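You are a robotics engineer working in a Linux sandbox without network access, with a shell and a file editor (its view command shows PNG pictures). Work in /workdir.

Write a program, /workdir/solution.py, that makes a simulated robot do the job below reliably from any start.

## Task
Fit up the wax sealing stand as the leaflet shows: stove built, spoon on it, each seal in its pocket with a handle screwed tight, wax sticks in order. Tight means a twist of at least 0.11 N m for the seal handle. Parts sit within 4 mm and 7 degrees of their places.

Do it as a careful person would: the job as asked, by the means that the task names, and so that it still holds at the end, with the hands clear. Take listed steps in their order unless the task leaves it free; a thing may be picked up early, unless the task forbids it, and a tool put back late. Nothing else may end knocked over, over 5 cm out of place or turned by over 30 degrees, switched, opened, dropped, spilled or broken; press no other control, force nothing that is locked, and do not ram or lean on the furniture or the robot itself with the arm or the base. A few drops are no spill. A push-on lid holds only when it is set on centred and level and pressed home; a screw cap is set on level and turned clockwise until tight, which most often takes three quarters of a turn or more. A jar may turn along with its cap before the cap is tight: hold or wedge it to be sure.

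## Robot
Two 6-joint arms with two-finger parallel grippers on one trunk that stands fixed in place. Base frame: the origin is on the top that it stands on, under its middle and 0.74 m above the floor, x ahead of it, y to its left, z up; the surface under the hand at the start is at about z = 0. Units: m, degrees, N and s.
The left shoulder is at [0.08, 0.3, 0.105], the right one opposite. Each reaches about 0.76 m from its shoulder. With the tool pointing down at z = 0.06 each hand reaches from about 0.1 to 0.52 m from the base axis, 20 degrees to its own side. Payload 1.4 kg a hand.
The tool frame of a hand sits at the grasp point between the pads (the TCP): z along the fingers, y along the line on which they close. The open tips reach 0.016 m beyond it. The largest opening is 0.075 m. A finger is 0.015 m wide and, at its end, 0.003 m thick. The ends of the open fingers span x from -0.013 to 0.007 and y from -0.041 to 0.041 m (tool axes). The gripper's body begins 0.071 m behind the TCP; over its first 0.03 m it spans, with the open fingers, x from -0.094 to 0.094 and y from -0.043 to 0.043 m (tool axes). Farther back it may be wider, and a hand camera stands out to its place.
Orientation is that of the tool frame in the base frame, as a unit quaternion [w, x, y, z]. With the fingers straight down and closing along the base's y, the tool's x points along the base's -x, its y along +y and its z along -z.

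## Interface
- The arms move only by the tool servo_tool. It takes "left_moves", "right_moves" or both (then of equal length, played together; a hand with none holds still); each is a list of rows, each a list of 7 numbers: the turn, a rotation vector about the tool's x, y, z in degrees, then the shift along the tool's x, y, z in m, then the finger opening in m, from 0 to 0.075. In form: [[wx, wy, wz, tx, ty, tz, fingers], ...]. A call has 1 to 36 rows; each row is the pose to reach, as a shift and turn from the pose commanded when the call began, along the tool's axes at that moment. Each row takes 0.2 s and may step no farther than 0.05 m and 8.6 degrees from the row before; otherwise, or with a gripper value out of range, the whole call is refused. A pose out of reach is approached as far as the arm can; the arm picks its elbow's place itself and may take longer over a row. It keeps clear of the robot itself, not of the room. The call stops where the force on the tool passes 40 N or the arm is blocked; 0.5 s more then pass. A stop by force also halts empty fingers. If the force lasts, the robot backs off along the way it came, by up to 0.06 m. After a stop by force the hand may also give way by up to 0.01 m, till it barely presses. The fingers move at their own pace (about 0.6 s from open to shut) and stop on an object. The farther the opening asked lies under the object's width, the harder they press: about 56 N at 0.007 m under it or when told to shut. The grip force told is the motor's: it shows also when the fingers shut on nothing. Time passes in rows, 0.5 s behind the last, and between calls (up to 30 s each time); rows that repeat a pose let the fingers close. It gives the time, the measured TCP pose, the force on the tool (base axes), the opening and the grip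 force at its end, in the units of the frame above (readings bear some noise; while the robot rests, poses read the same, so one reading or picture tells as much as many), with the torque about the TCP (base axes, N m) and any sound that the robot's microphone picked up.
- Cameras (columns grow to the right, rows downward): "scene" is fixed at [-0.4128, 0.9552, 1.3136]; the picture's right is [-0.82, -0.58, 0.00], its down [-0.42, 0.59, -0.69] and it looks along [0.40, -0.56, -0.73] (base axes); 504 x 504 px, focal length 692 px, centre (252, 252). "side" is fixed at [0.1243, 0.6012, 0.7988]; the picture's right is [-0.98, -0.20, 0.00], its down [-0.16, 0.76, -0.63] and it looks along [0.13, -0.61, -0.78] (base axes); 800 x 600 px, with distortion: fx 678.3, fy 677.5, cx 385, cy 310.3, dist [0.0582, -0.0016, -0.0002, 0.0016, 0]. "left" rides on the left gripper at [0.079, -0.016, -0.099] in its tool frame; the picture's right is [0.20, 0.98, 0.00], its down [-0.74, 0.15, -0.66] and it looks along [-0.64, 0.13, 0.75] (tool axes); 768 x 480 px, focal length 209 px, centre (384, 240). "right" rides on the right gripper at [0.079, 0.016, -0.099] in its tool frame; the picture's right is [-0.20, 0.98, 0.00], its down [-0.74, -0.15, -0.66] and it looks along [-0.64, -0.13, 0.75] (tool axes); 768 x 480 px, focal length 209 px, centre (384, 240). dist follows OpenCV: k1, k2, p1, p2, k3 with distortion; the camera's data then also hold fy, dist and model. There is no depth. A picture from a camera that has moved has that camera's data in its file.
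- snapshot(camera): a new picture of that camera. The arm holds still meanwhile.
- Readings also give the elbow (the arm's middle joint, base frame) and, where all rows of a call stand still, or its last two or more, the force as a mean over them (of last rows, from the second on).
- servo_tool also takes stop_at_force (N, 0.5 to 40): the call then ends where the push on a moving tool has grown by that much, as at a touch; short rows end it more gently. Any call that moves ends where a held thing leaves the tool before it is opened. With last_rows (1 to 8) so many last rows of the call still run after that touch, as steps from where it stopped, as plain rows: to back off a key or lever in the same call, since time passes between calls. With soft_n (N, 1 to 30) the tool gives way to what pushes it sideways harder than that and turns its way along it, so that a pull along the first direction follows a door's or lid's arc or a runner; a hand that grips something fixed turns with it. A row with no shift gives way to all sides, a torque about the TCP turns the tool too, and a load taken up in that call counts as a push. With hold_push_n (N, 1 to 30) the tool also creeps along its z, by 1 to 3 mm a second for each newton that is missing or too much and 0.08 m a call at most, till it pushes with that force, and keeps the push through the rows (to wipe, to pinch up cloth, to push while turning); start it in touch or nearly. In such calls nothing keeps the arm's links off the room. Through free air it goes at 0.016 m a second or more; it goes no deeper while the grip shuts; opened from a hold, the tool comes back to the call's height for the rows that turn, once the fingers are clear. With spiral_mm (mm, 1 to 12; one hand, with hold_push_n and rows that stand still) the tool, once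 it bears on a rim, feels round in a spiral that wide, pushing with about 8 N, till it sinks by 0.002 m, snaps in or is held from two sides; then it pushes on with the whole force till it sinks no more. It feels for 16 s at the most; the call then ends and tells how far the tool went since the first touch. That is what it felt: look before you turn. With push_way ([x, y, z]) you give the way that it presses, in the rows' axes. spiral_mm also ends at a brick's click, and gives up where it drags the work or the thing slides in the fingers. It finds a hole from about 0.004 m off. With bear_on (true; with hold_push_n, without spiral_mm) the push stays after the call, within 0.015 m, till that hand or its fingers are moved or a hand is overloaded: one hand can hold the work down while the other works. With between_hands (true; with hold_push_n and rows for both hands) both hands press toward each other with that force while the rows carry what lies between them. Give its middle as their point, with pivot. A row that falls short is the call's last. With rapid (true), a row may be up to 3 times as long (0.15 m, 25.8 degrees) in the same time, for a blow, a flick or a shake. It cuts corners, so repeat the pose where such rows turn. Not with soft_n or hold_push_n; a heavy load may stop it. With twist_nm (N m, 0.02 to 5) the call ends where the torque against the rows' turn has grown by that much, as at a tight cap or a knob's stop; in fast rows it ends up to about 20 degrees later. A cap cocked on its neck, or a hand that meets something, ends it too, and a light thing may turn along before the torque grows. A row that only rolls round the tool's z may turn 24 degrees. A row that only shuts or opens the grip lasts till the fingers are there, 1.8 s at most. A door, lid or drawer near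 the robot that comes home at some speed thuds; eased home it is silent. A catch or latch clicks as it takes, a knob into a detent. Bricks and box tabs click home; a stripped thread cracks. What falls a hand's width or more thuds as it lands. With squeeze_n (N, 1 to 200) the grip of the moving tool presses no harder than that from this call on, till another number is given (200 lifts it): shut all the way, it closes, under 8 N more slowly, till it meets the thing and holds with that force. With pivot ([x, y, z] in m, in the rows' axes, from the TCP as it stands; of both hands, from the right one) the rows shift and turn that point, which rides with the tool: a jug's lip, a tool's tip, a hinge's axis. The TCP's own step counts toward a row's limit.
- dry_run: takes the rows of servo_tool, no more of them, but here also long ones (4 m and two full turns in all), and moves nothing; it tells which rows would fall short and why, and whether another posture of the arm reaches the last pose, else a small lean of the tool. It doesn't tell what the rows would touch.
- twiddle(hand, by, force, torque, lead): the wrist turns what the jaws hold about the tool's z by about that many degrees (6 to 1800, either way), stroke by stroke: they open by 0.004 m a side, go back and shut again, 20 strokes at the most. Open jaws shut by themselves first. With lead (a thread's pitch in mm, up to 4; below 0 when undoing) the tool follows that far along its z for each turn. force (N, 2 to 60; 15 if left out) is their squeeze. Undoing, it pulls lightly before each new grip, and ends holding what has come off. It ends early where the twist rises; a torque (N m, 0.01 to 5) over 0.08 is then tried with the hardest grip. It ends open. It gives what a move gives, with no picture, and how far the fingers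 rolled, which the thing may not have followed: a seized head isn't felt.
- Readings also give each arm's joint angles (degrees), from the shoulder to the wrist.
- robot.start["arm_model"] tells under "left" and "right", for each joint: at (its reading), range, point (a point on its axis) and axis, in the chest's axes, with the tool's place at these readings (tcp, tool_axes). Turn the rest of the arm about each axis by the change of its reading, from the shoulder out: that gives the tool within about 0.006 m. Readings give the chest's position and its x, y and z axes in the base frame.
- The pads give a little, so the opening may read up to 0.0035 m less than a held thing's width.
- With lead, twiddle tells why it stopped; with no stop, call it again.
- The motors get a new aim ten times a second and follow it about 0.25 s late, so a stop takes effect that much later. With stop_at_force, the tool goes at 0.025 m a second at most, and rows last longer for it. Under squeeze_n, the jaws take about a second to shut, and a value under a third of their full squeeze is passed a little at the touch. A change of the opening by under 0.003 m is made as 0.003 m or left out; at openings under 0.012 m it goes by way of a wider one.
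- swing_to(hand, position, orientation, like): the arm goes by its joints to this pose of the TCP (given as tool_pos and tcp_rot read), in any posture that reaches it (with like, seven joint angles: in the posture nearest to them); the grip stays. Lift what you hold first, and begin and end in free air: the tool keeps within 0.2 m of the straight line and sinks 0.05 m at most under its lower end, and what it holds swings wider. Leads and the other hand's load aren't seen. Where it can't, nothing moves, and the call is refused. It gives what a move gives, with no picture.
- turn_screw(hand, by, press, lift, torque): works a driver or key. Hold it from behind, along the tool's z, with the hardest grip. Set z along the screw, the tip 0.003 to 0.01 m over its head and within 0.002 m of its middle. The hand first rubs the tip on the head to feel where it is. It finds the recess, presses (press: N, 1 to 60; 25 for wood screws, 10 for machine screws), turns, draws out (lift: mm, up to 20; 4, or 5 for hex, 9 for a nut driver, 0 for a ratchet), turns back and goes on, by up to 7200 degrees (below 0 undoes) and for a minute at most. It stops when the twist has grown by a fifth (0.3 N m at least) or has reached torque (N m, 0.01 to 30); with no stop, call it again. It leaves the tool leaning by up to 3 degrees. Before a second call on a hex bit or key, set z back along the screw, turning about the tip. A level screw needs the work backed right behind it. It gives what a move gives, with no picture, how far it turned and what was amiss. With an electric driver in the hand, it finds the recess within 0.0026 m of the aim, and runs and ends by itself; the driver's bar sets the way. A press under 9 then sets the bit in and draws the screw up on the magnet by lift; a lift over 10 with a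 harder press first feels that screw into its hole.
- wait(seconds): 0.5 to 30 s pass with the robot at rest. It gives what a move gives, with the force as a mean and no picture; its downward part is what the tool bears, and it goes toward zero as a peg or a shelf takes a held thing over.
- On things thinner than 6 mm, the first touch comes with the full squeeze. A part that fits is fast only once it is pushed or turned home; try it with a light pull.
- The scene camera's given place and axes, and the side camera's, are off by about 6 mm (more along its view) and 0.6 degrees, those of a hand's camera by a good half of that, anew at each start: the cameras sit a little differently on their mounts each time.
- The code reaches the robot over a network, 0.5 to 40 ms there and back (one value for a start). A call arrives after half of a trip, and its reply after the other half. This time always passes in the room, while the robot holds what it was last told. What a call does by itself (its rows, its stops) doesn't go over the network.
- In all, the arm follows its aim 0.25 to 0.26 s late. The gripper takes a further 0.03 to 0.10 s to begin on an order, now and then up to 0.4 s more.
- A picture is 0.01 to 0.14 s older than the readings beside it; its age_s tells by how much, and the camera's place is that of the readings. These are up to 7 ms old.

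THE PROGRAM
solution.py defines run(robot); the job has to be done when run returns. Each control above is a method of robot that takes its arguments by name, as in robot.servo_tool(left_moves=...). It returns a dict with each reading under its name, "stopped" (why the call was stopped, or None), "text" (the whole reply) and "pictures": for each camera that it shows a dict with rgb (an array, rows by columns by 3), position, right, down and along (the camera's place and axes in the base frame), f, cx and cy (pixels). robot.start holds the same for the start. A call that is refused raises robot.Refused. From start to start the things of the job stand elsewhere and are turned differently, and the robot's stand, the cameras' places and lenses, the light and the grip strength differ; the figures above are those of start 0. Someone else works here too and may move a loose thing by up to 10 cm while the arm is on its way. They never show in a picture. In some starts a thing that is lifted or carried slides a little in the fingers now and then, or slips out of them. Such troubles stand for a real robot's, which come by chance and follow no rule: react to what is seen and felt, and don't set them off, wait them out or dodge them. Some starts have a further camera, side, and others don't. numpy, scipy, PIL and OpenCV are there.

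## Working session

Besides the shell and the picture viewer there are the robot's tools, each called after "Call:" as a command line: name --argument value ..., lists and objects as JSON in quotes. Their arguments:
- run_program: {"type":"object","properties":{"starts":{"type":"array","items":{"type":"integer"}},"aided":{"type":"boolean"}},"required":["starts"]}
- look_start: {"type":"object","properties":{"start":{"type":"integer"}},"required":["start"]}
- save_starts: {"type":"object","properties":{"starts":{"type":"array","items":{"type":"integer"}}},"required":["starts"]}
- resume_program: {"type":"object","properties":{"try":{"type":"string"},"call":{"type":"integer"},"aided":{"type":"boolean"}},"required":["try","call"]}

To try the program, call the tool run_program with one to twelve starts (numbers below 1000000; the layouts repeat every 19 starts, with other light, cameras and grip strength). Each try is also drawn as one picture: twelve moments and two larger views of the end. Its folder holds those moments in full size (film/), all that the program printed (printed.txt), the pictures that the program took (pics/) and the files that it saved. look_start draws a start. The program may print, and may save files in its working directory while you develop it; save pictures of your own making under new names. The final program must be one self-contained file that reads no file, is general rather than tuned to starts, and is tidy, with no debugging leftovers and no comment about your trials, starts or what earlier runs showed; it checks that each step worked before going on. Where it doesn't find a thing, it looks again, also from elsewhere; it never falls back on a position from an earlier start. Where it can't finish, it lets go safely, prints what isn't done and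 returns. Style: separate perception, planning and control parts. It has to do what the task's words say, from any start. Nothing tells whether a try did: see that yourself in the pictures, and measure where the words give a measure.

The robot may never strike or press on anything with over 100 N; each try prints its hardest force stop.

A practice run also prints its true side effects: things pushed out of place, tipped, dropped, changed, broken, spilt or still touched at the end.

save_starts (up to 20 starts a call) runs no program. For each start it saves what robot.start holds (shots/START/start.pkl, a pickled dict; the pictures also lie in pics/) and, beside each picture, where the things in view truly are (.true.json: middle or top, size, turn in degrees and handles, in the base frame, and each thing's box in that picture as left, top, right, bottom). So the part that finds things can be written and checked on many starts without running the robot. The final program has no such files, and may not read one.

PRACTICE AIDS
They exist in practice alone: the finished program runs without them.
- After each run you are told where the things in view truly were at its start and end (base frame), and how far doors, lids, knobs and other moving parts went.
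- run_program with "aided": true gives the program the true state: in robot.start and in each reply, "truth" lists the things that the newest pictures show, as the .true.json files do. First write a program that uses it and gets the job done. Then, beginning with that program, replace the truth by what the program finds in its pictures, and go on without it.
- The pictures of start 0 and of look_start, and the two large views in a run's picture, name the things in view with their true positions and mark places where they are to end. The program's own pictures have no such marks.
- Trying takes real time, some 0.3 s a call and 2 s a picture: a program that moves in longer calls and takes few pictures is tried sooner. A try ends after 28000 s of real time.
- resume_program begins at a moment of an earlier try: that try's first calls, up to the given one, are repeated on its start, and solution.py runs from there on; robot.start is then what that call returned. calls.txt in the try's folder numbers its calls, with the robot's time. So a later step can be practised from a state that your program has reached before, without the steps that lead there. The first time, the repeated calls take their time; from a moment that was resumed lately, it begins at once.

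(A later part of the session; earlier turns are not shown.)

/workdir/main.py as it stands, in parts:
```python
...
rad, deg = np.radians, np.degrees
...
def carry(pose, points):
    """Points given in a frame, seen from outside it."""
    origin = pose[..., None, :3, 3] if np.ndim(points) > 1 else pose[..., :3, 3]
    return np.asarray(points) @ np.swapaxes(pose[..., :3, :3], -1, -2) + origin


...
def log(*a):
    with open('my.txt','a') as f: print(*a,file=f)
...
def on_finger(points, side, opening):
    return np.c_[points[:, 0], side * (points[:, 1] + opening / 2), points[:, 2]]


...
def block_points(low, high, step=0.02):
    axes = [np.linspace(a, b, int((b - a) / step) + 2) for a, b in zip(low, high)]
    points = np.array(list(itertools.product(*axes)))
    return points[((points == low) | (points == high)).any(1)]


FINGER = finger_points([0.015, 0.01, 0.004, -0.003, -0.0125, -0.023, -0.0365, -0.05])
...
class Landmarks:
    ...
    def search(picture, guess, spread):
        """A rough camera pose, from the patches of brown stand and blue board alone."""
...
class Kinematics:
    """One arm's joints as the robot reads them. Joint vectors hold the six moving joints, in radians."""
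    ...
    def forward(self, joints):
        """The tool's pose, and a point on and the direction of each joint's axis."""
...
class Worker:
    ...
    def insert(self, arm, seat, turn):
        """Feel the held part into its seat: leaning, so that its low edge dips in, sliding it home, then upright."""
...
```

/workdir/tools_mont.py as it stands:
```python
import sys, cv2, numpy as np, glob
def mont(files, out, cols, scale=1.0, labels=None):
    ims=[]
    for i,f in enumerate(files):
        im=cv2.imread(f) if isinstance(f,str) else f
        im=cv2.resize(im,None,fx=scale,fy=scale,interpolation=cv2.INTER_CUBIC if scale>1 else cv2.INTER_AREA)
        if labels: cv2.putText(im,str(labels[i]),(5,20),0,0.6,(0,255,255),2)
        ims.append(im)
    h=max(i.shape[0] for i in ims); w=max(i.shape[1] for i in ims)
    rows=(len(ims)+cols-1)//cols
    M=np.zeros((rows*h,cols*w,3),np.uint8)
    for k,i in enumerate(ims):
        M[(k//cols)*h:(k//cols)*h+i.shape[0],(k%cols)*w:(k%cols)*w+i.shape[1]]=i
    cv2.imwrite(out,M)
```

```bash
cd /workdir; cat src/80_job.py xp.py tmp/exp_aided.py dev.py tmp/sc.py
```

```text
# ================================================================================================= the job's steps

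class Job:
    def __init__(self, robot):
        self.scene = Scene()
        self.worker = Worker(robot, self.scene)
        self.seats = {}

    def take_stock(self):
        self.worker.get_bearings()
        for x, y in SURVEY:
            self.worker.view(np.array([x, y, BOARD_TOP]), 0.15)

    def plan(self, parts, seat):
        """The part that goes to a seat most easily, and the plan for it; one is staged first if none can go."""
        for _ in range(3):
            options = []
            for part in parts:
                targets, relief = self.scene.stand @ seat.pose @ part.kind.symmetry, Relief(self.scene.bodies([part]))
                options.append((part, targets, relief, plan_move(self.worker.arms, part.kind, part.pose, targets, relief)))
            direct = [(part, plan) for part, _, _, plan in options if plan]
            if direct:
                return min(direct, key=lambda option: option[1].cost)
            for part, targets, relief, _ in options:
                plan = plan_staging(self.worker.arms, part.kind, part.pose, targets, relief)
                if plan:
                    log(' staging', part.kind.name, plan.arm.side, plan.target[:3, 3] * 1e3)
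                    self.worker.pick(part, plan)
                    self.scene.track(part, self.worker.set_down(plan.arm, plan.target))
                    break
            else:
                break
        raise Trouble(f'no way to take the {parts[0].kind.name} to its place')

    def fit(self, kind, seat):
        """Bring a loose part of a kind to its seat."""
        part, plan = self.plan([part for part in self.scene.parts if part.kind is kind and not part.seated], seat)
        log(kind.name, plan.arm.side, '%.2f' % plan.cost, deg(plan.arm.path_of(np.array([part.pose, plan.target]) @ plan.grasp)).round().tolist())
        turn = inv(self.scene.stand @ seat.pose) @ plan.target
        self.worker.pick(part, plan)
        self.worker.insert(plan.arm, seat, turn)
        pictures = self.worker.let_go(plan.arm)
        target = self.scene.stand @ seat.pose @ turn
        fit = fit_shape(kind.shape, target, doubt([0.002] * 3, [3] * 3), [(p, p.pose) for p in pictures], self.scene.screens(part))
        part.pose, part.seated = seat.pose @ turn, True
        log('  seated', fmt(gap(fit.pose, target)), fit.count, '%.2f' % fit.support, true_at(part, self.scene))
        return part

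    def do(self):
        self.take_stock()
        self.fit(TEA_LIGHT, LIGHT_SEAT)
        for seat in sorted(LEG_SEATS, key=lambda seat: -seat.pose[0, 3]):
            self.fit(LEG, seat)
        self.fit(PLATE, PLATE_SEAT)
        for name, seat in SEAL_SEATS.items():
            self.fit(SEALS[name], seat)
        for seat in SEAL_SEATS.values():
            self.worker.tighten(self.fit(HANDLE, Seat(seat.pose @ raised(HANDLE_TIGHT + THREAD), 0.005, -rad(8))))
        self.fit(SPOON, SPOON_SEAT)
        for colour, seat in STICK_SEATS.items():
            self.fit(STICKS[colour], seat)
        self.worker.park(self.worker.arms[0])


SURVEY = [(0.06, -0.17), (0.07, -0.33), (-0.06, -0.33), (-0.19, -0.3), (-0.11, -0.17), (-0.22, -0.1), (-0.14, 0.0),
          (-0.22, 0.1), (-0.12, 0.17), (-0.19, 0.3), (-0.05, 0.33), (0.03, 0.17), (0.08, 0.0)]
"""helpers for experiments"""
import sys,time,pickle,traceback
from main import *
from dev import Logged
np.set_printoptions(suppress=True,precision=1,linewidth=200)
LOG=[]
def say(*a):
    with open('my.txt','a') as f: print(*a,file=f)
def fmt(g): return f'{g[:3]*1e3} {deg(g[3:])}'
def view(a,x,y,z,roll=0,pitch=0):
    return tool_pose([x,y,z],heading(np.array([x,y])-a.calibration.state[:2])+rad(roll),rad(pitch))
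def anchor(a):
    sg=1 if a.side=='left' else -1
    a.line(view(a,-0.05,sg*0.29,0.17,0,5),view(a,-0.06,sg*0.13,0.17,sg*10,5),step=.03)
    assert a.find_stand()
    for v in [(-.04,sg*.04,.15,sg*40,20),(-.1,sg*.08,.14,-sg*20,5),(-.02,sg*.1,.14,sg*10,25)]:
        try: a.line(view(a,*v),step=.03,turn=rad(6));a.look()
        except Trouble: say('unreachable',v)
def settle(a,T,tol=.001,n=4):
    for k in range(n):
        a.line(T);a.look();e=gap(a.tool,T);say('   settle',fmt(e))
        if np.linalg.norm(e[:3])<tol: break
def truth(robot,name,near=None):
    S=np.array([t['centre'] for t in robot.start['truth'] if t['name']=='sealing stand'][0])*[1,1,0]
    for n,k,r in robot.log[::-1]:
        c=[t for t in r.get('truth',[]) if t['name']==name]
        if c:
            t=min(c,key=lambda t:np.linalg.norm((t['centre']-S)[:2]-near[:2])) if near is not None else c[0]
            return '(%.0f %.0f %.0f y%.0f t%.0f)'%(*(np.array(t['centre'])-S)*1e3,t['yaw'],t['tilt'])
def wrapped(go):
    def run(robot):
        robot=Logged(robot);with_truth(robot)
        try: go(robot)
        except Exception: say(traceback.format_exc())
        finally: robot.save();pickle.dump(PICS,open('pics.pkl','wb'))
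    return run
def ramp(a,b,n):
    g=gap(b[0],a[0]);return [(nudged(a[0],g*k/n),a[1]+(b[1]-a[1])*k/n) for k in range(0,n+1)]

def true_parts(robot,scene):
    """seed the scene from the truth"""
    T={}
    for n,k,r in robot.log:
        for t in r.get('truth',[]): T[(t['name'],)+tuple(np.round(np.array(t['centre'][:2])/.01))]=t
    S=np.array([t['centre'] for t in T.values() if t['name']=='sealing stand'][0])*[1,1,0]
    
    K={'tea light':TEA_LIGHT,'stove plate':PLATE,'seal handle':HANDLE,'melting spoon':SPOON,'stove leg':LEG,'sealing wax stick':STICKS['red'],**{k.name:k for k in SEALS.values()}}
    for t in T.values():
        if t['name'] not in K: continue
        k=K[t['name']];c=np.array(t['centre'])-S;R=spin(Z,rad(t['yaw']+{'hexagon seal':30,'oval seal':90}.get(t['name'],0)))@spin(Y,rad(t['tilt']))
        if any(p.kind.name[-5:]==k.name[-5:] and np.linalg.norm(carry(p.pose,k.middle)-c)<.01 for p in scene.parts): continue
        k=STICKS[['blue','red','green'][int(round((c[0]+.03)/.045))]] if 'stick' in t['name'] else k
        scene.parts.append(Part(k,frame(c-R@k.middle,R)))
def reyaw(scene,part,pics):
    k=part.kind;c=carry(part.pose,k.middle);best=None
    for a in rad(np.arange(0,360,10)):
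        P=turned(part.pose,Z*a,c)
        f=fit_shape(k.shape,P,doubt([.002]*3,[3,3,6],lever=P[:3,:3]@k.middle),[(p,p.pose) for p in pics],reaches=(4,2))
        if best is None or f.support>best.support: best=f
    part.pose=best.pose;say('reyaw',best.support,best.count)
def in_hand(a):
    p=a.look();k=a.load.part.kind
    f=fit_shape(k.shape,a.load.pose,doubt([.0007,.0003,.0007],[.5,1.5,.5],lever=-a.load.pose[:3,3]),[(p,p.mount)])
    say('   in hand',fmt(gap(f.pose,a.load.pose)),f.count,'%.2f'%f.support);a.load.pose=f.pose
def pick(scene,part,plan):
    a=plan.arm;a.fingers=min(plan.width+2*FINGER_ROOM,.075)
    a.travel(backed(part.pose@plan.grasp,HOVER));pics=[]
    for h in (None,.012,0,0):
        if h is not None: a.line(backed(part.pose@plan.grasp,h))
        pics.append(a.look());f=scene.track(part,pics);e=gap(a.tool,backed(part.pose@plan.grasp,HOVER if h is None else h))
        say('  pick',h,fmt(e),f.count,'%.2f'%f.support,pics[-1].counts)
        if h==0 and np.linalg.norm(e[:3])<.0015: break
    r=a.grip(0,part.kind.squeeze);a.load=Load(part,inv(a.tool)@part.pose);a.load.pose[1,3]-=carry(a.load.pose,plan.grasp[:3,3])[1];part.pose=None
    say('  gripped',a.opening,r[a.side+'_gripper_force']);in_hand(a)
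    a.line(backed(a.tool,HOVER));in_hand(a)

import main
_f0=main.Arm.follow
def _follow(s,path,**o):
    q0=s.joints.copy();r=_f0(s,path,**o)
    with open('moves.txt','a') as f: print(int(s.side=='left'),*s.joints,*(s.joints-q0),*(s.aim-s.joints),*s.slack,*(s.joints-s.calibration.PLAY*s.slack-path[-1]),*s.bias,file=f)
    return r
main.Arm.follow=_follow

PICS=[]
_l0=main.Arm.look
def _look(s,picture=None):
    p=_l0(s,picture);p.call=len(s.robot.log)-1
    PICS.append(dict(call=p.call,side=s.side,pose=p.pose,mount=p.mount,opening=p.opening,located=p.located,counts=p.counts,stand=s.scene.landmarks.stand.copy(),tool=s.tool,load=s.load and (s.load.part.kind.name,s.load.pose.copy())));return p
main.Arm.look=_look
def with_truth(robot):
    def TRUE(part,scene):
        n='sealing wax stick' if 'stick' in part.kind.name else part.kind.name
        return truth(robot,n,carry(scene.pose(part),part.kind.middle)) if 'truth' in robot.start else ''
    main.TRUE=TRUE
import sys; sys.path.insert(0,'/workdir')
from xp import *
import main
_t=Job.take_stock
def take_stock(s):
    _t(s);robot=s.worker.arms[0].robot;true_parts(robot,s.scene)
    s.scene.leaflet=frame([0,.03,0])
    for part in sorted(s.scene.parts,key=lambda p:-p.pose[1,3]):
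        if part.kind is LEG or 'stick' in part.kind.name: continue
        c=carry(part.pose,part.kind.middle);pics=[]
        for _ in range(2): pics.append(s.worker.view(c,.06,pics))
        reyaw(s.scene,part,pics)
Job.take_stock=take_stock
@wrapped
def run(robot): Job(robot).do()
import pickle, time, copy
class Logged:
    """logs every call; pictures are left out (they are in pics/)"""
    def __init__(s,robot): s._r=robot; s.log=[('start',{},robot.start)]; s.start=robot.start; s.Refused=robot.Refused
    def __getattr__(s,n):
        f=getattr(s._r,n)
        def g(**k):
            r=f(**k); q=dict(r)
            if 'pictures' in q: q['pictures']={c:{a:b for a,b in p.items() if a!='rgb'} for c,p in r['pictures'].items()}
            s.log.append((n,k,q)); return r
        return g
    def save(s): pickle.dump(s.log,open('log.pkl','wb'))
import pickle,re,sys
sys.path.insert(0,'/workdir')
from main import *
from scipy.optimize import minimize
np.set_printoptions(suppress=True,precision=3,linewidth=200)
P=pickle.load(open('runs/014_start0/probe.pkl','rb'));s=pickle.load(open('shots/0/start.pkl','rb'))
K={h:Kinematics(s['arm_model'][h],s['chest position']) for h in('left','right')}
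D=[]
for h,path,op,t in P:
    m=re.search(r'row (\d+)[,\d ]*\(row \d+: ([^;]*)',t)
    if m and 'body' not in m.group(2): continue
    k=int(m.group(1))-1 if m else 36
    if k<9: continue
    if k<36: D.append((h,path[k],op,1));D.append((h,path[k-1],op,0))
    else: D.append((h,path[-1],op,0))
print(len(D),sum(d[3] for d in D),K['left'].forward(rad([0,0,90,90,90,0]))[1])
# hand in the frames of base column (J1), upper arm, chest
rows=[]
for h,q,op,hit in D:
    T,pts,ax=K[h].forward(q);H=carry(T,np.vstack([HAND,on_finger(FINGER,1,op),on_finger(FINGER,-1,op)]))
    rows.append((H,pts,hit,q,T,h))
pickle.dump(rows,open('tmp/sc.pkl','wb'))
def seg(H,a,b):
    t=np.clip((H-a)@(b-a)/((b-a)@(b-a)),0,1);return np.linalg.norm(H-a-t[:,None]*(b-a),axis=1)
out=[]
for H,pts,hit,q,T,h in rows:
    if not hit: continue
    b=np.r_[pts[0][:2],0];d=[seg(H,b,b+.07*Z),seg(H,pts[1],pts[2]),seg(H,np.zeros(3),.06*Z)]
    out.append(([x.min() for x in d],[x.argmin() for x in d],deg(q),carry(inv(T),H[d[int(np.argmin([x.min() for x in d]))].argmin()])))
for o in sorted(out,key=lambda o:min(o[0]))[::6]: print((np.array(o[0])*1e3).round(),o[2].round(),(o[3]*1e3).round())
```

```bash
cd /workdir; ls runs; ls runs/013*; cat runs/013*/my.txt | head -40; ls runs/013*/pics | head -50
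```

```text
005_start0
005_start1
005_start14
005_start6
010_start0
011_start0
012_start0
013_start0
014_start0
calls.txt
film
film.png
log.pkl
moves.txt
my.txt
pics
pics.pkl
printed.txt
solution.py
reyaw 0.6968669648717549 158
reyaw 0.7301970673105787 233
Traceback (most recent call last):
  File "/workdir/xp.py", line 33, in run
    try: go(robot)
         ~~^^^^^^^
  File "solution.py", line 15, in run
    def run(robot): Job(robot).do()
                    ~~~~~~~~~~~~~^^
  File "/workdir/main.py", line 1500, in do
    self.take_stock()
    ~~~~~~~~~~~~~~~^^
  File "solution.py", line 11, in take_stock
    for _ in range(2): pics.append(s.worker.view(c,.06,pics))
                                   ~~~~~~~~~~~~~^^^^^^^^^^^^
  File "/workdir/main.py", line 1321, in view
    arm.travel(tool)
    ~~~~~~~~~~^^^^^^
  File "/workdir/main.py", line 1234, in travel
    return self.follow(plan_route(self, self.path_of(tool), self.fingers, Relief(self.scene.bodies())))
           ~~~~~~~~~~~^^^^^^^^^^^^^^^^^^^^^^^^^^^^^^^^^^^^^^^^^^^^^^^^^^^^^^^^^^^^^^^^^^^^^^^^^^^^^^^^^
  File "/workdir/xp.py", line 80, in _follow
    q0=s.joints.copy();r=_f0(s,path,**o)
                         ~~~^^^^^^^^^^^^
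  File "/workdir/main.py", line 1220, in follow
    reply = self.send(self.aims_for(start, path, 0 * path))
  File "/workdir/main.py", line 1212, in send
    raise Trouble(reply['stopped'])
main.Trouble: stopped in row 14 (left hand): the force on the tool passed its limit at 40 N (the readings are from after the stop); the commanded pose is now the measured one

000_left.json
000_left.png
000_right.json
000_right.png
000_scene.json
000_scene.png
000_side.json
000_side.png
005_left.json
005_left.png
007_left.json
007_left.png
010_left.json
010_left.png
012_left.json
012_left.png
016_right.json
016_right.png
019_right.json
019_right.png
021_right.json
021_right.png
024_right.json
024_right.png
027_right.json
027_right.png
029_right.json
029_right.png
032_right.json
032_right.png
036_left.json
036_left.png
040_right.json
040_right.png
043_right.json
043_right.png
046_right.json
046_right.png
048_right.json
048_right.png
052_right.json
052_right.png
054_right.json
054_right.png
058_left.json
058_left.png
061_left.json
061_left.png
065_left.json
065_left.png
```

View /workdir/start0/pics/000_side.png

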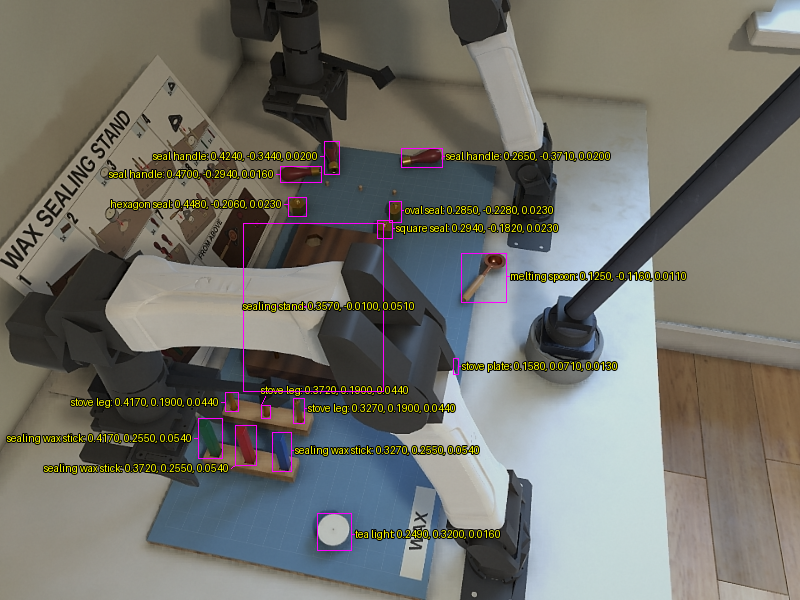

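```bash
cd /workdir; python -c "
from tools_mont import mont
import glob
f=sorted(glob.glob('runs/013_start0/pics/0[1-9]*.png'));print(len(f),[x[-14:] for x in f])
mont(f[7:19],'tmp/m.png',3,0.62,[x[-14:] for x in f[7:19]])"
```

```text
24 ['s/010_left.png', 's/012_left.png', '/016_right.png', '/019_right.png', '/021_right.png', '/024_right.png', '/027_right.png', '/029_right.png', '/032_right.png', 's/036_left.png', '/040_right.png', '/043_right.png', '/046_right.png', '/048_right.png', '/052_right.png', '/054_right.png', 's/058_left.png', 's/061_left.png', 's/065_left.png', 's/068_left.png', 's/072_left.png', 's/074_left.png', 's/078_left.png', 's/081_left.png']
```

View /workdir/tmp/m.png

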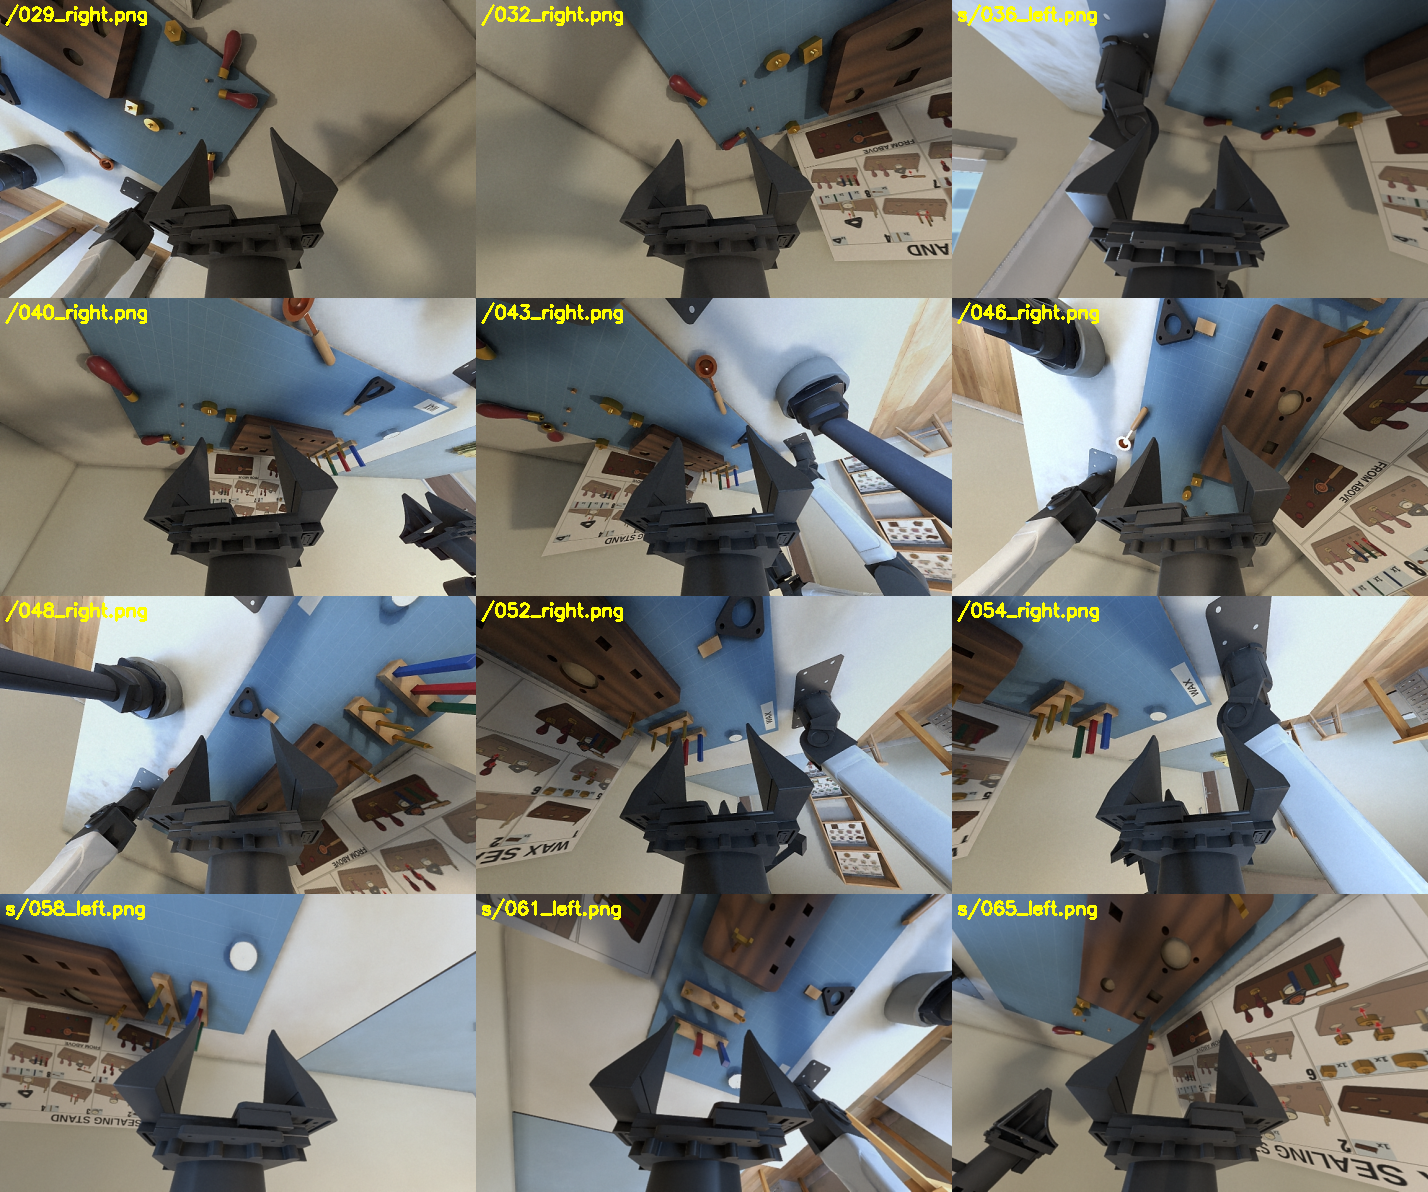

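```bash
cd /workdir; python -c "
import pickle
L=pickle.load(open('runs/013_start0/log.pkl','rb'))
for i,(n,k,r) in enumerate(L):
    t=r.get('text','')
    if n=='servo_tool' and ('reach' in t or r['stopped']): print(i,[x for x in r.keys() if 'left' not in x and 'right' not in x], [l for l in t.split('\n') if 'reach' in l or 'stopp' in l])
P=pickle.load(open('runs/014_start0/probe.pkl','rb'))
import collections,re
print(collections.Counter(re.sub(r'[\d.,\- ]+',' ',p[3])[:200] for p in P).most_common(8))
"; OMP_NUM_THREADS=1 python tmp/sc.py
```

```text
53 ['stopped', 'text', 'time_s', 'chest position', 'chest axes', 'truth', 'pictures'] ["left hand out of reach, approached as far as the arm can: row 25 (row 25: the arm would meet the robot's body; short by 0.001 m and 4.0 degrees)"]
56 ['stopped', 'text', 'time_s', 'chest position', 'chest axes', 'truth', 'pictures'] ["left hand out of reach, approached as far as the arm can: row 9 (row 9: the arm would meet the robot's body; short by 0.011 m and 3.0 degrees)"]
58 ['stopped', 'text', 'time_s', 'chest position', 'chest axes', 'truth', 'pictures'] ['left hand out of reach, approached as far as the arm can: row 14 (row 14: joint 6 at its end (1 is at the shoulder); short by 0.015 m and 7.0 degrees)']
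61 ['stopped', 'text', 'time_s', 'chest position', 'chest axes', 'truth', 'pictures'] ['left hand out of reach, approached as far as the arm can: row 1 (row 1: joint 6 at its end (1 is at the shoulder); short by 0.004 m and 6.0 degrees)']
62 ['stopped', 'text', 'time_s', 'chest position', 'chest axes', 'truth', 'pictures'] ["left hand out of reach, approached as far as the arm can: row 13 (row 13: the arm would meet the robot's body; short by 0.016 m and 6.0 degrees)"]
64 ['stopped', 'text', 'time_s', 'chest position', 'chest axes', 'stops so far', 'truth', 'pictures'] ['left hand out of reach, approached as far as the arm can: row 13 (row 13: joint 6 at its end (1 is at the shoulder); short by 0.023 m and 8.0 degrees)', 'stopped in row 14 (left hand): the force on the tool passed its limit at 40 N (the readings are from after the stop); the commanded pose is now the measured one']
[('every row is in reach', 231), ("left hand would fall short: row (row : the arm would meet the robot's body; short by m and degrees; no clear posture reaches the last pose from here)", 49), ("right hand would fall short: row (row : the arm would meet the robot's body; short by m and degrees; no clear posture reaches the last pose from here; it does with the tool turned by [ ] degrees about", 41), ("right hand would fall short: row (row : the arm would meet the robot's body; short by m and degrees; no clear posture reaches the last pose from here)", 38), ("left hand would fall short: row (row : the arm would meet the robot's body; short by m and degrees; no clear posture reaches the last pose from here; it does with the tool turned by [ ] degrees about ", 32), ("right hand would fall short: row (row : the arm would meet the robot's body; short by m and degrees; another posture of the arm reaches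 the last pose)", 4), ('left hand would fall short: row (row : joint at its end ( is at the shoulder); short by m and degrees; another posture of the arm reaches the last pose)', 2), ("left hand would fall short: row (row : the arm would meet the robot's body; short by m and degrees; another posture of the arm reaches the last pose)", 1)]
495 132 [[0.06  0.3   0.064]
 [0.08  0.3   0.105]
 [0.08  0.3   0.369]
 [0.325 0.3   0.429]
 [0.364 0.3   0.355]
 [0.325 0.3   0.32 ]]
[ 66.   5. 274.] [-11. -21. 136.  81.  73.   2.] [ 110.   30. -102.]
[ 97.  10. 321.] [  0. -24. 134.  73. 106.  -1.] [110.  30. -85.]
[ 81.  14. 277.] [ 28. -36. 137.  68. 104.  -9.] [110.  30. -85.]
[ 95.  18. 204.] [ 98. -47. 131.  76. 113.   6.] [110. -10. -85.]
[ 50.  22. 222.] [ 36.  -4. 139.  74.  95.  24.] [ 88. -30. -85.]
[ 73.  25. 190.] [ 41. -46. 134.  63.  60. -24.] [110. -30. -85.]
[ 78.  30. 158.] [ 79. -49. 133.  62.  79. -12.] [110. -30. -85.]
[ 66.  33. 154.] [ 70. -23. 137.  52. 106.  -0.] [110.  30. -85.]
[ 83.  36. 252.] [ 36. -42. 135.  78.  96. -22.] [ 88.  30. -85.]
[ 72.  37. 169.] [ 79. -49. 137.  61.  86. -25.] [110.  30. -85.]
[298. 191.  40.] [ 91.  33.  78.  81.  85. -53.] [-19. -42.  -3.]
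[184. 161.  42.] [ 84.  -3. 126.  21.  79. -16.] [  8. -48. -23.]
[ 72.  44. 221.] [ 18. -34. 142.  80.  51. -84.] [  8. -52. -68.]
[ 73.  47. 158.] [ 67. -46. 147.  59.  83.  32.] [ 65. -30. -85.]
[ 67.  48. 360.] [-52. -24. 150.  62.  59. -83.] [  8.  52. -84.]
[ 84.  53. 318.] [-66. -15. 142.  65.  76.  27.] [ 65.  30. -85.]
[ 90.  55. 214.] [ 36. -27. 140.  71.  74. -71.] [  8. -52. -68.]
[ 95.  60. 115.] [ 74. -24. 137.  83. 123. 105.] [  8.  52. -68.]
[ 86.  64. 300.] [-33. -26. 130.  84. 101.  65.] [ 8. 20. -3.]
[ 96.  70. 135.] [ 80. -23. 138.  64.  95. -39.] [  8. -60. -50.]
[238. 209.  99.] [ 82.  -9. 114.  56. 110.  75.] [110.  10. -85.]
[244. 203. 123.] [104.  -2. 107.  70. 115. -75.] [-90.  -0. -68.]
```

```bash
cd /workdir; cat solution.py; cat > tmp/sc2.py <<'E'
import pickle,sys
sys.path.insert(0,'/workdir')
from main import *
np.set_printoptions(suppress=True,precision=3,linewidth=200)
import re
P=pickle.load(open('runs/014_start0/probe.pkl','rb'));s=pickle.load(open('shots/0/start.pkl','rb'))
K={h:Kinematics(s['arm_model'][h],s['chest position']) for h in('left','right')}
D=[]
for h,path,op,t in P:
    m=re.search(r'row (\d+)[,\d ]*\(row \d+: ([^;]*)',t)
    if m and 'body' not in m.group(2): continue
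    k=int(m.group(1))-1 if m else 36
    if k<9: continue
    if k<36: D.append((h,path[k],op,1));D.append((h,path[k-1],op,0));D.append((h,path[k-3],op,0))
    else: D.append((h,path[-1],op,0))
def seg(H,a,b):
    t=np.clip((H-a)@(b-a)/((b-a)@(b-a)),0,1);return np.linalg.norm(H-a-t[:,None]*(b-a),axis=1)
F=[];y=np.array([d[3] for d in D])
for h,q,op,hit in D:
    T,pts,ax=K[h].forward(q);sg=1 if h=='right' else -1
    G=[np.array([[.088,sg*.016,-.107]]),block_points([-0.09, -0.052, -0.1], [0.008, 0.052, -0.068],.01),np.vstack([on_finger(FINGER,1,op),on_finger(FINGER,-1,op)]),np.array([[-.043,0,z] for z in np.linspace(-.19,-.1,5)])]
    b=np.r_[pts[0][:2],0]
    S=[(b,b+.07*Z),(pts[1],pts[2]),(np.zeros(3),.06*Z),(np.zeros(3),.6*Z)]
    F.append([[seg(carry(T,g),*s_).min() for s_ in S] for g in G])
F=np.array(F)*1e3
t=np.full((4,4),30.)
def loss(t):
    m=(t-F).max((1,2));return np.sum(np.where(y,3*np.maximum(0,-m),np.maximum(0,m)))
from scipy.optimize import minimize
rs=np.random.default_rng(0);best=(loss(t),t)
for it in range(30000):
    u=best[1]+rs.normal(0,10,(4,4))*(rs.random((4,4))<.15);l=loss(u)
    if l<=best[0]: best=(l,u)
t=best[1];print(best[0]);print(t.round());m=(t-F).max((1,2))
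print('hits margin',np.sort(m[y==1])[:15].round(),np.percentile(m[y==1],[25,50,75]));print('free',np.sort(m[y==0])[::-1][:25].round())
print(np.bincount((t-F).reshape(len(F),-1).argmax(1)[y==1],minlength=16).reshape(4,4))
for i in np.argsort(np.where(y,m,99))[:8]: print(m[i].round(),deg(D[i][1]).round(),D[i][0],F[i].round().tolist())
E
OMP_NUM_THREADS=1 python tmp/sc2.py
```

```text
import sys; sys.path.insert(0,'/workdir')
from xp import *
@wrapped
def run(robot):
    sc=Scene();rng=np.random.default_rng(0);out=[]
    arms=[Arm(robot,h,sc) for h in('left','right')]
    for a in arms: a.follow(joint_steps(a.joints,rad([0,-5,85,75,90,0])))
    for a in arms:
        K=a.kinematics;n=0;sg=np.sign(K.base[1])
        while n<200:
            az=sg*rad(rng.uniform(-100,30));r=rng.uniform(.05,.3) if n%4 else rng.uniform(.2,.35);z=rng.uniform(.0,.1) if n%3 else rng.uniform(.05,.25)
            if n%4==0: az=sg*rad(rng.uniform(-100,-65))
            q=K.inverse(tool_pose(np.r_[K.base+r*np.array([np.cos(az),np.sin(az)]),z],az+rad(rng.uniform(-115,115)),rad(rng.uniform(-30,45)),rad(rng.uniform(-20,20))))[0]
            if K.room(q)<rad(2) or (q[2]<rad(120) and n%4): continue
            n+=1;m=q.copy();m[1:4]=rad([0,85,70]);path=np.vstack([np.linspace(a.aim,m,9)[1:],np.linspace(m,q,29)[1:]])
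            rows=inv(K.forward(a.aim)[0])@K.forward(path)[0];rows=np.c_[deg(rotvec(rows[:,:3,:3])),rows[:,:3,3],np.full(36,.075 if n%2 else .03)]
            try: r=robot.dry_run(**{a.side+'_moves':rows.tolist()});out.append((a.side,path,rows[0,6],r['text']))
            except robot.Refused as e: say(e)
    pickle.dump(out,open('probe.pkl','wb'));say({k:v for k,v in r.items()})
1041.4907295241237
[[  96.   56.   -2.   34.]
 [  93.   62.   66.    3.]
 [  61.   50.   46.    2.]
 [ 155.   53. -404. -393.]]
hits margin [-21. -18. -15. -14. -13. -12. -10.  -9.  -8.  -7.  -6.  -6.  -6.  -5.  -4.] [ 0.065  5.713 10.541]
free [34. 27. 21. 18. 18. 16. 15. 15. 14. 12. 11. 11. 11. 11. 10. 10. 10. 10.  9.  9.  9.  9.  8.  8.  8.]
[[13 32  0  5]
 [10 35  1 13]
 [ 2 10  5  2]
 [ 4  0  0  0]]
-21.0 [ 47. -12. 134.  73.  71.  14.] right [[161.0, 86.0, 265.0, 221.0], [115.0, 83.0, 186.0, 164.0], [106.0, 83.0, 178.0, 173.0], [191.0, 159.0, 246.0, 228.0]]
-18.0 [85.  1. 86. 70. 80. 74.] left [[416.0, 301.0, 280.0, 52.0], [339.0, 240.0, 211.0, 27.0], [328.0, 255.0, 140.0, 24.0], [403.0, 262.0, 268.0, 79.0]]
-15.0 [  70.  -26.  150.   46.   85. -103.] left [[224.0, 204.0, 302.0, 297.0], [115.0, 90.0, 113.0, 108.0], [112.0, 105.0, 128.0, 127.0], [170.0, 144.0, 190.0, 182.0]]
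-14.0 [ 80. -23. 138.  64.  95. -39.] left [[135.0, 94.0, 315.0, 296.0], [108.0, 76.0, 135.0, 119.0], [96.0, 70.0, 160.0, 154.0], [187.0, 155.0, 192.0, 162.0]]
-13.0 [ 91. -19. 143.  54.  97.  40.] left [[131.0, 110.0, 228.0, 221.0], [106.0, 83.0, 88.0, 79.0], [101.0, 86.0, 84.0, 83.0], [182.0, 155.0, 157.0, 140.0]]
-12.0 [ 39. -23. 128.  83.  87. -40.] right [[172.0, 93.0, 392.0, 356.0], [133.0, 78.0, 229.0, 198.0], [85.0, 62.0, 249.0, 230.0], [198.0, 155.0, 305.0, 270.0]]
-10.0 [83.  2. 91. 74. 85. 67.] right [[369.0, 275.0, 230.0, 44.0], [300.0, 218.0, 186.0, 36.0], [287.0, 224.0, 107.0, 47.0], [372.0, 259.0, 235.0, 89.0]]
-9.0 [-33. -26. 130.  84. 101.  65.] left [[190.0, 153.0, 350.0, 325.0], [124.0, 71.0, 368.0, 349.0], [86.0, 64.0, 368.0, 357.0], [191.0, 148.0, 443.0, 419.0]]
```

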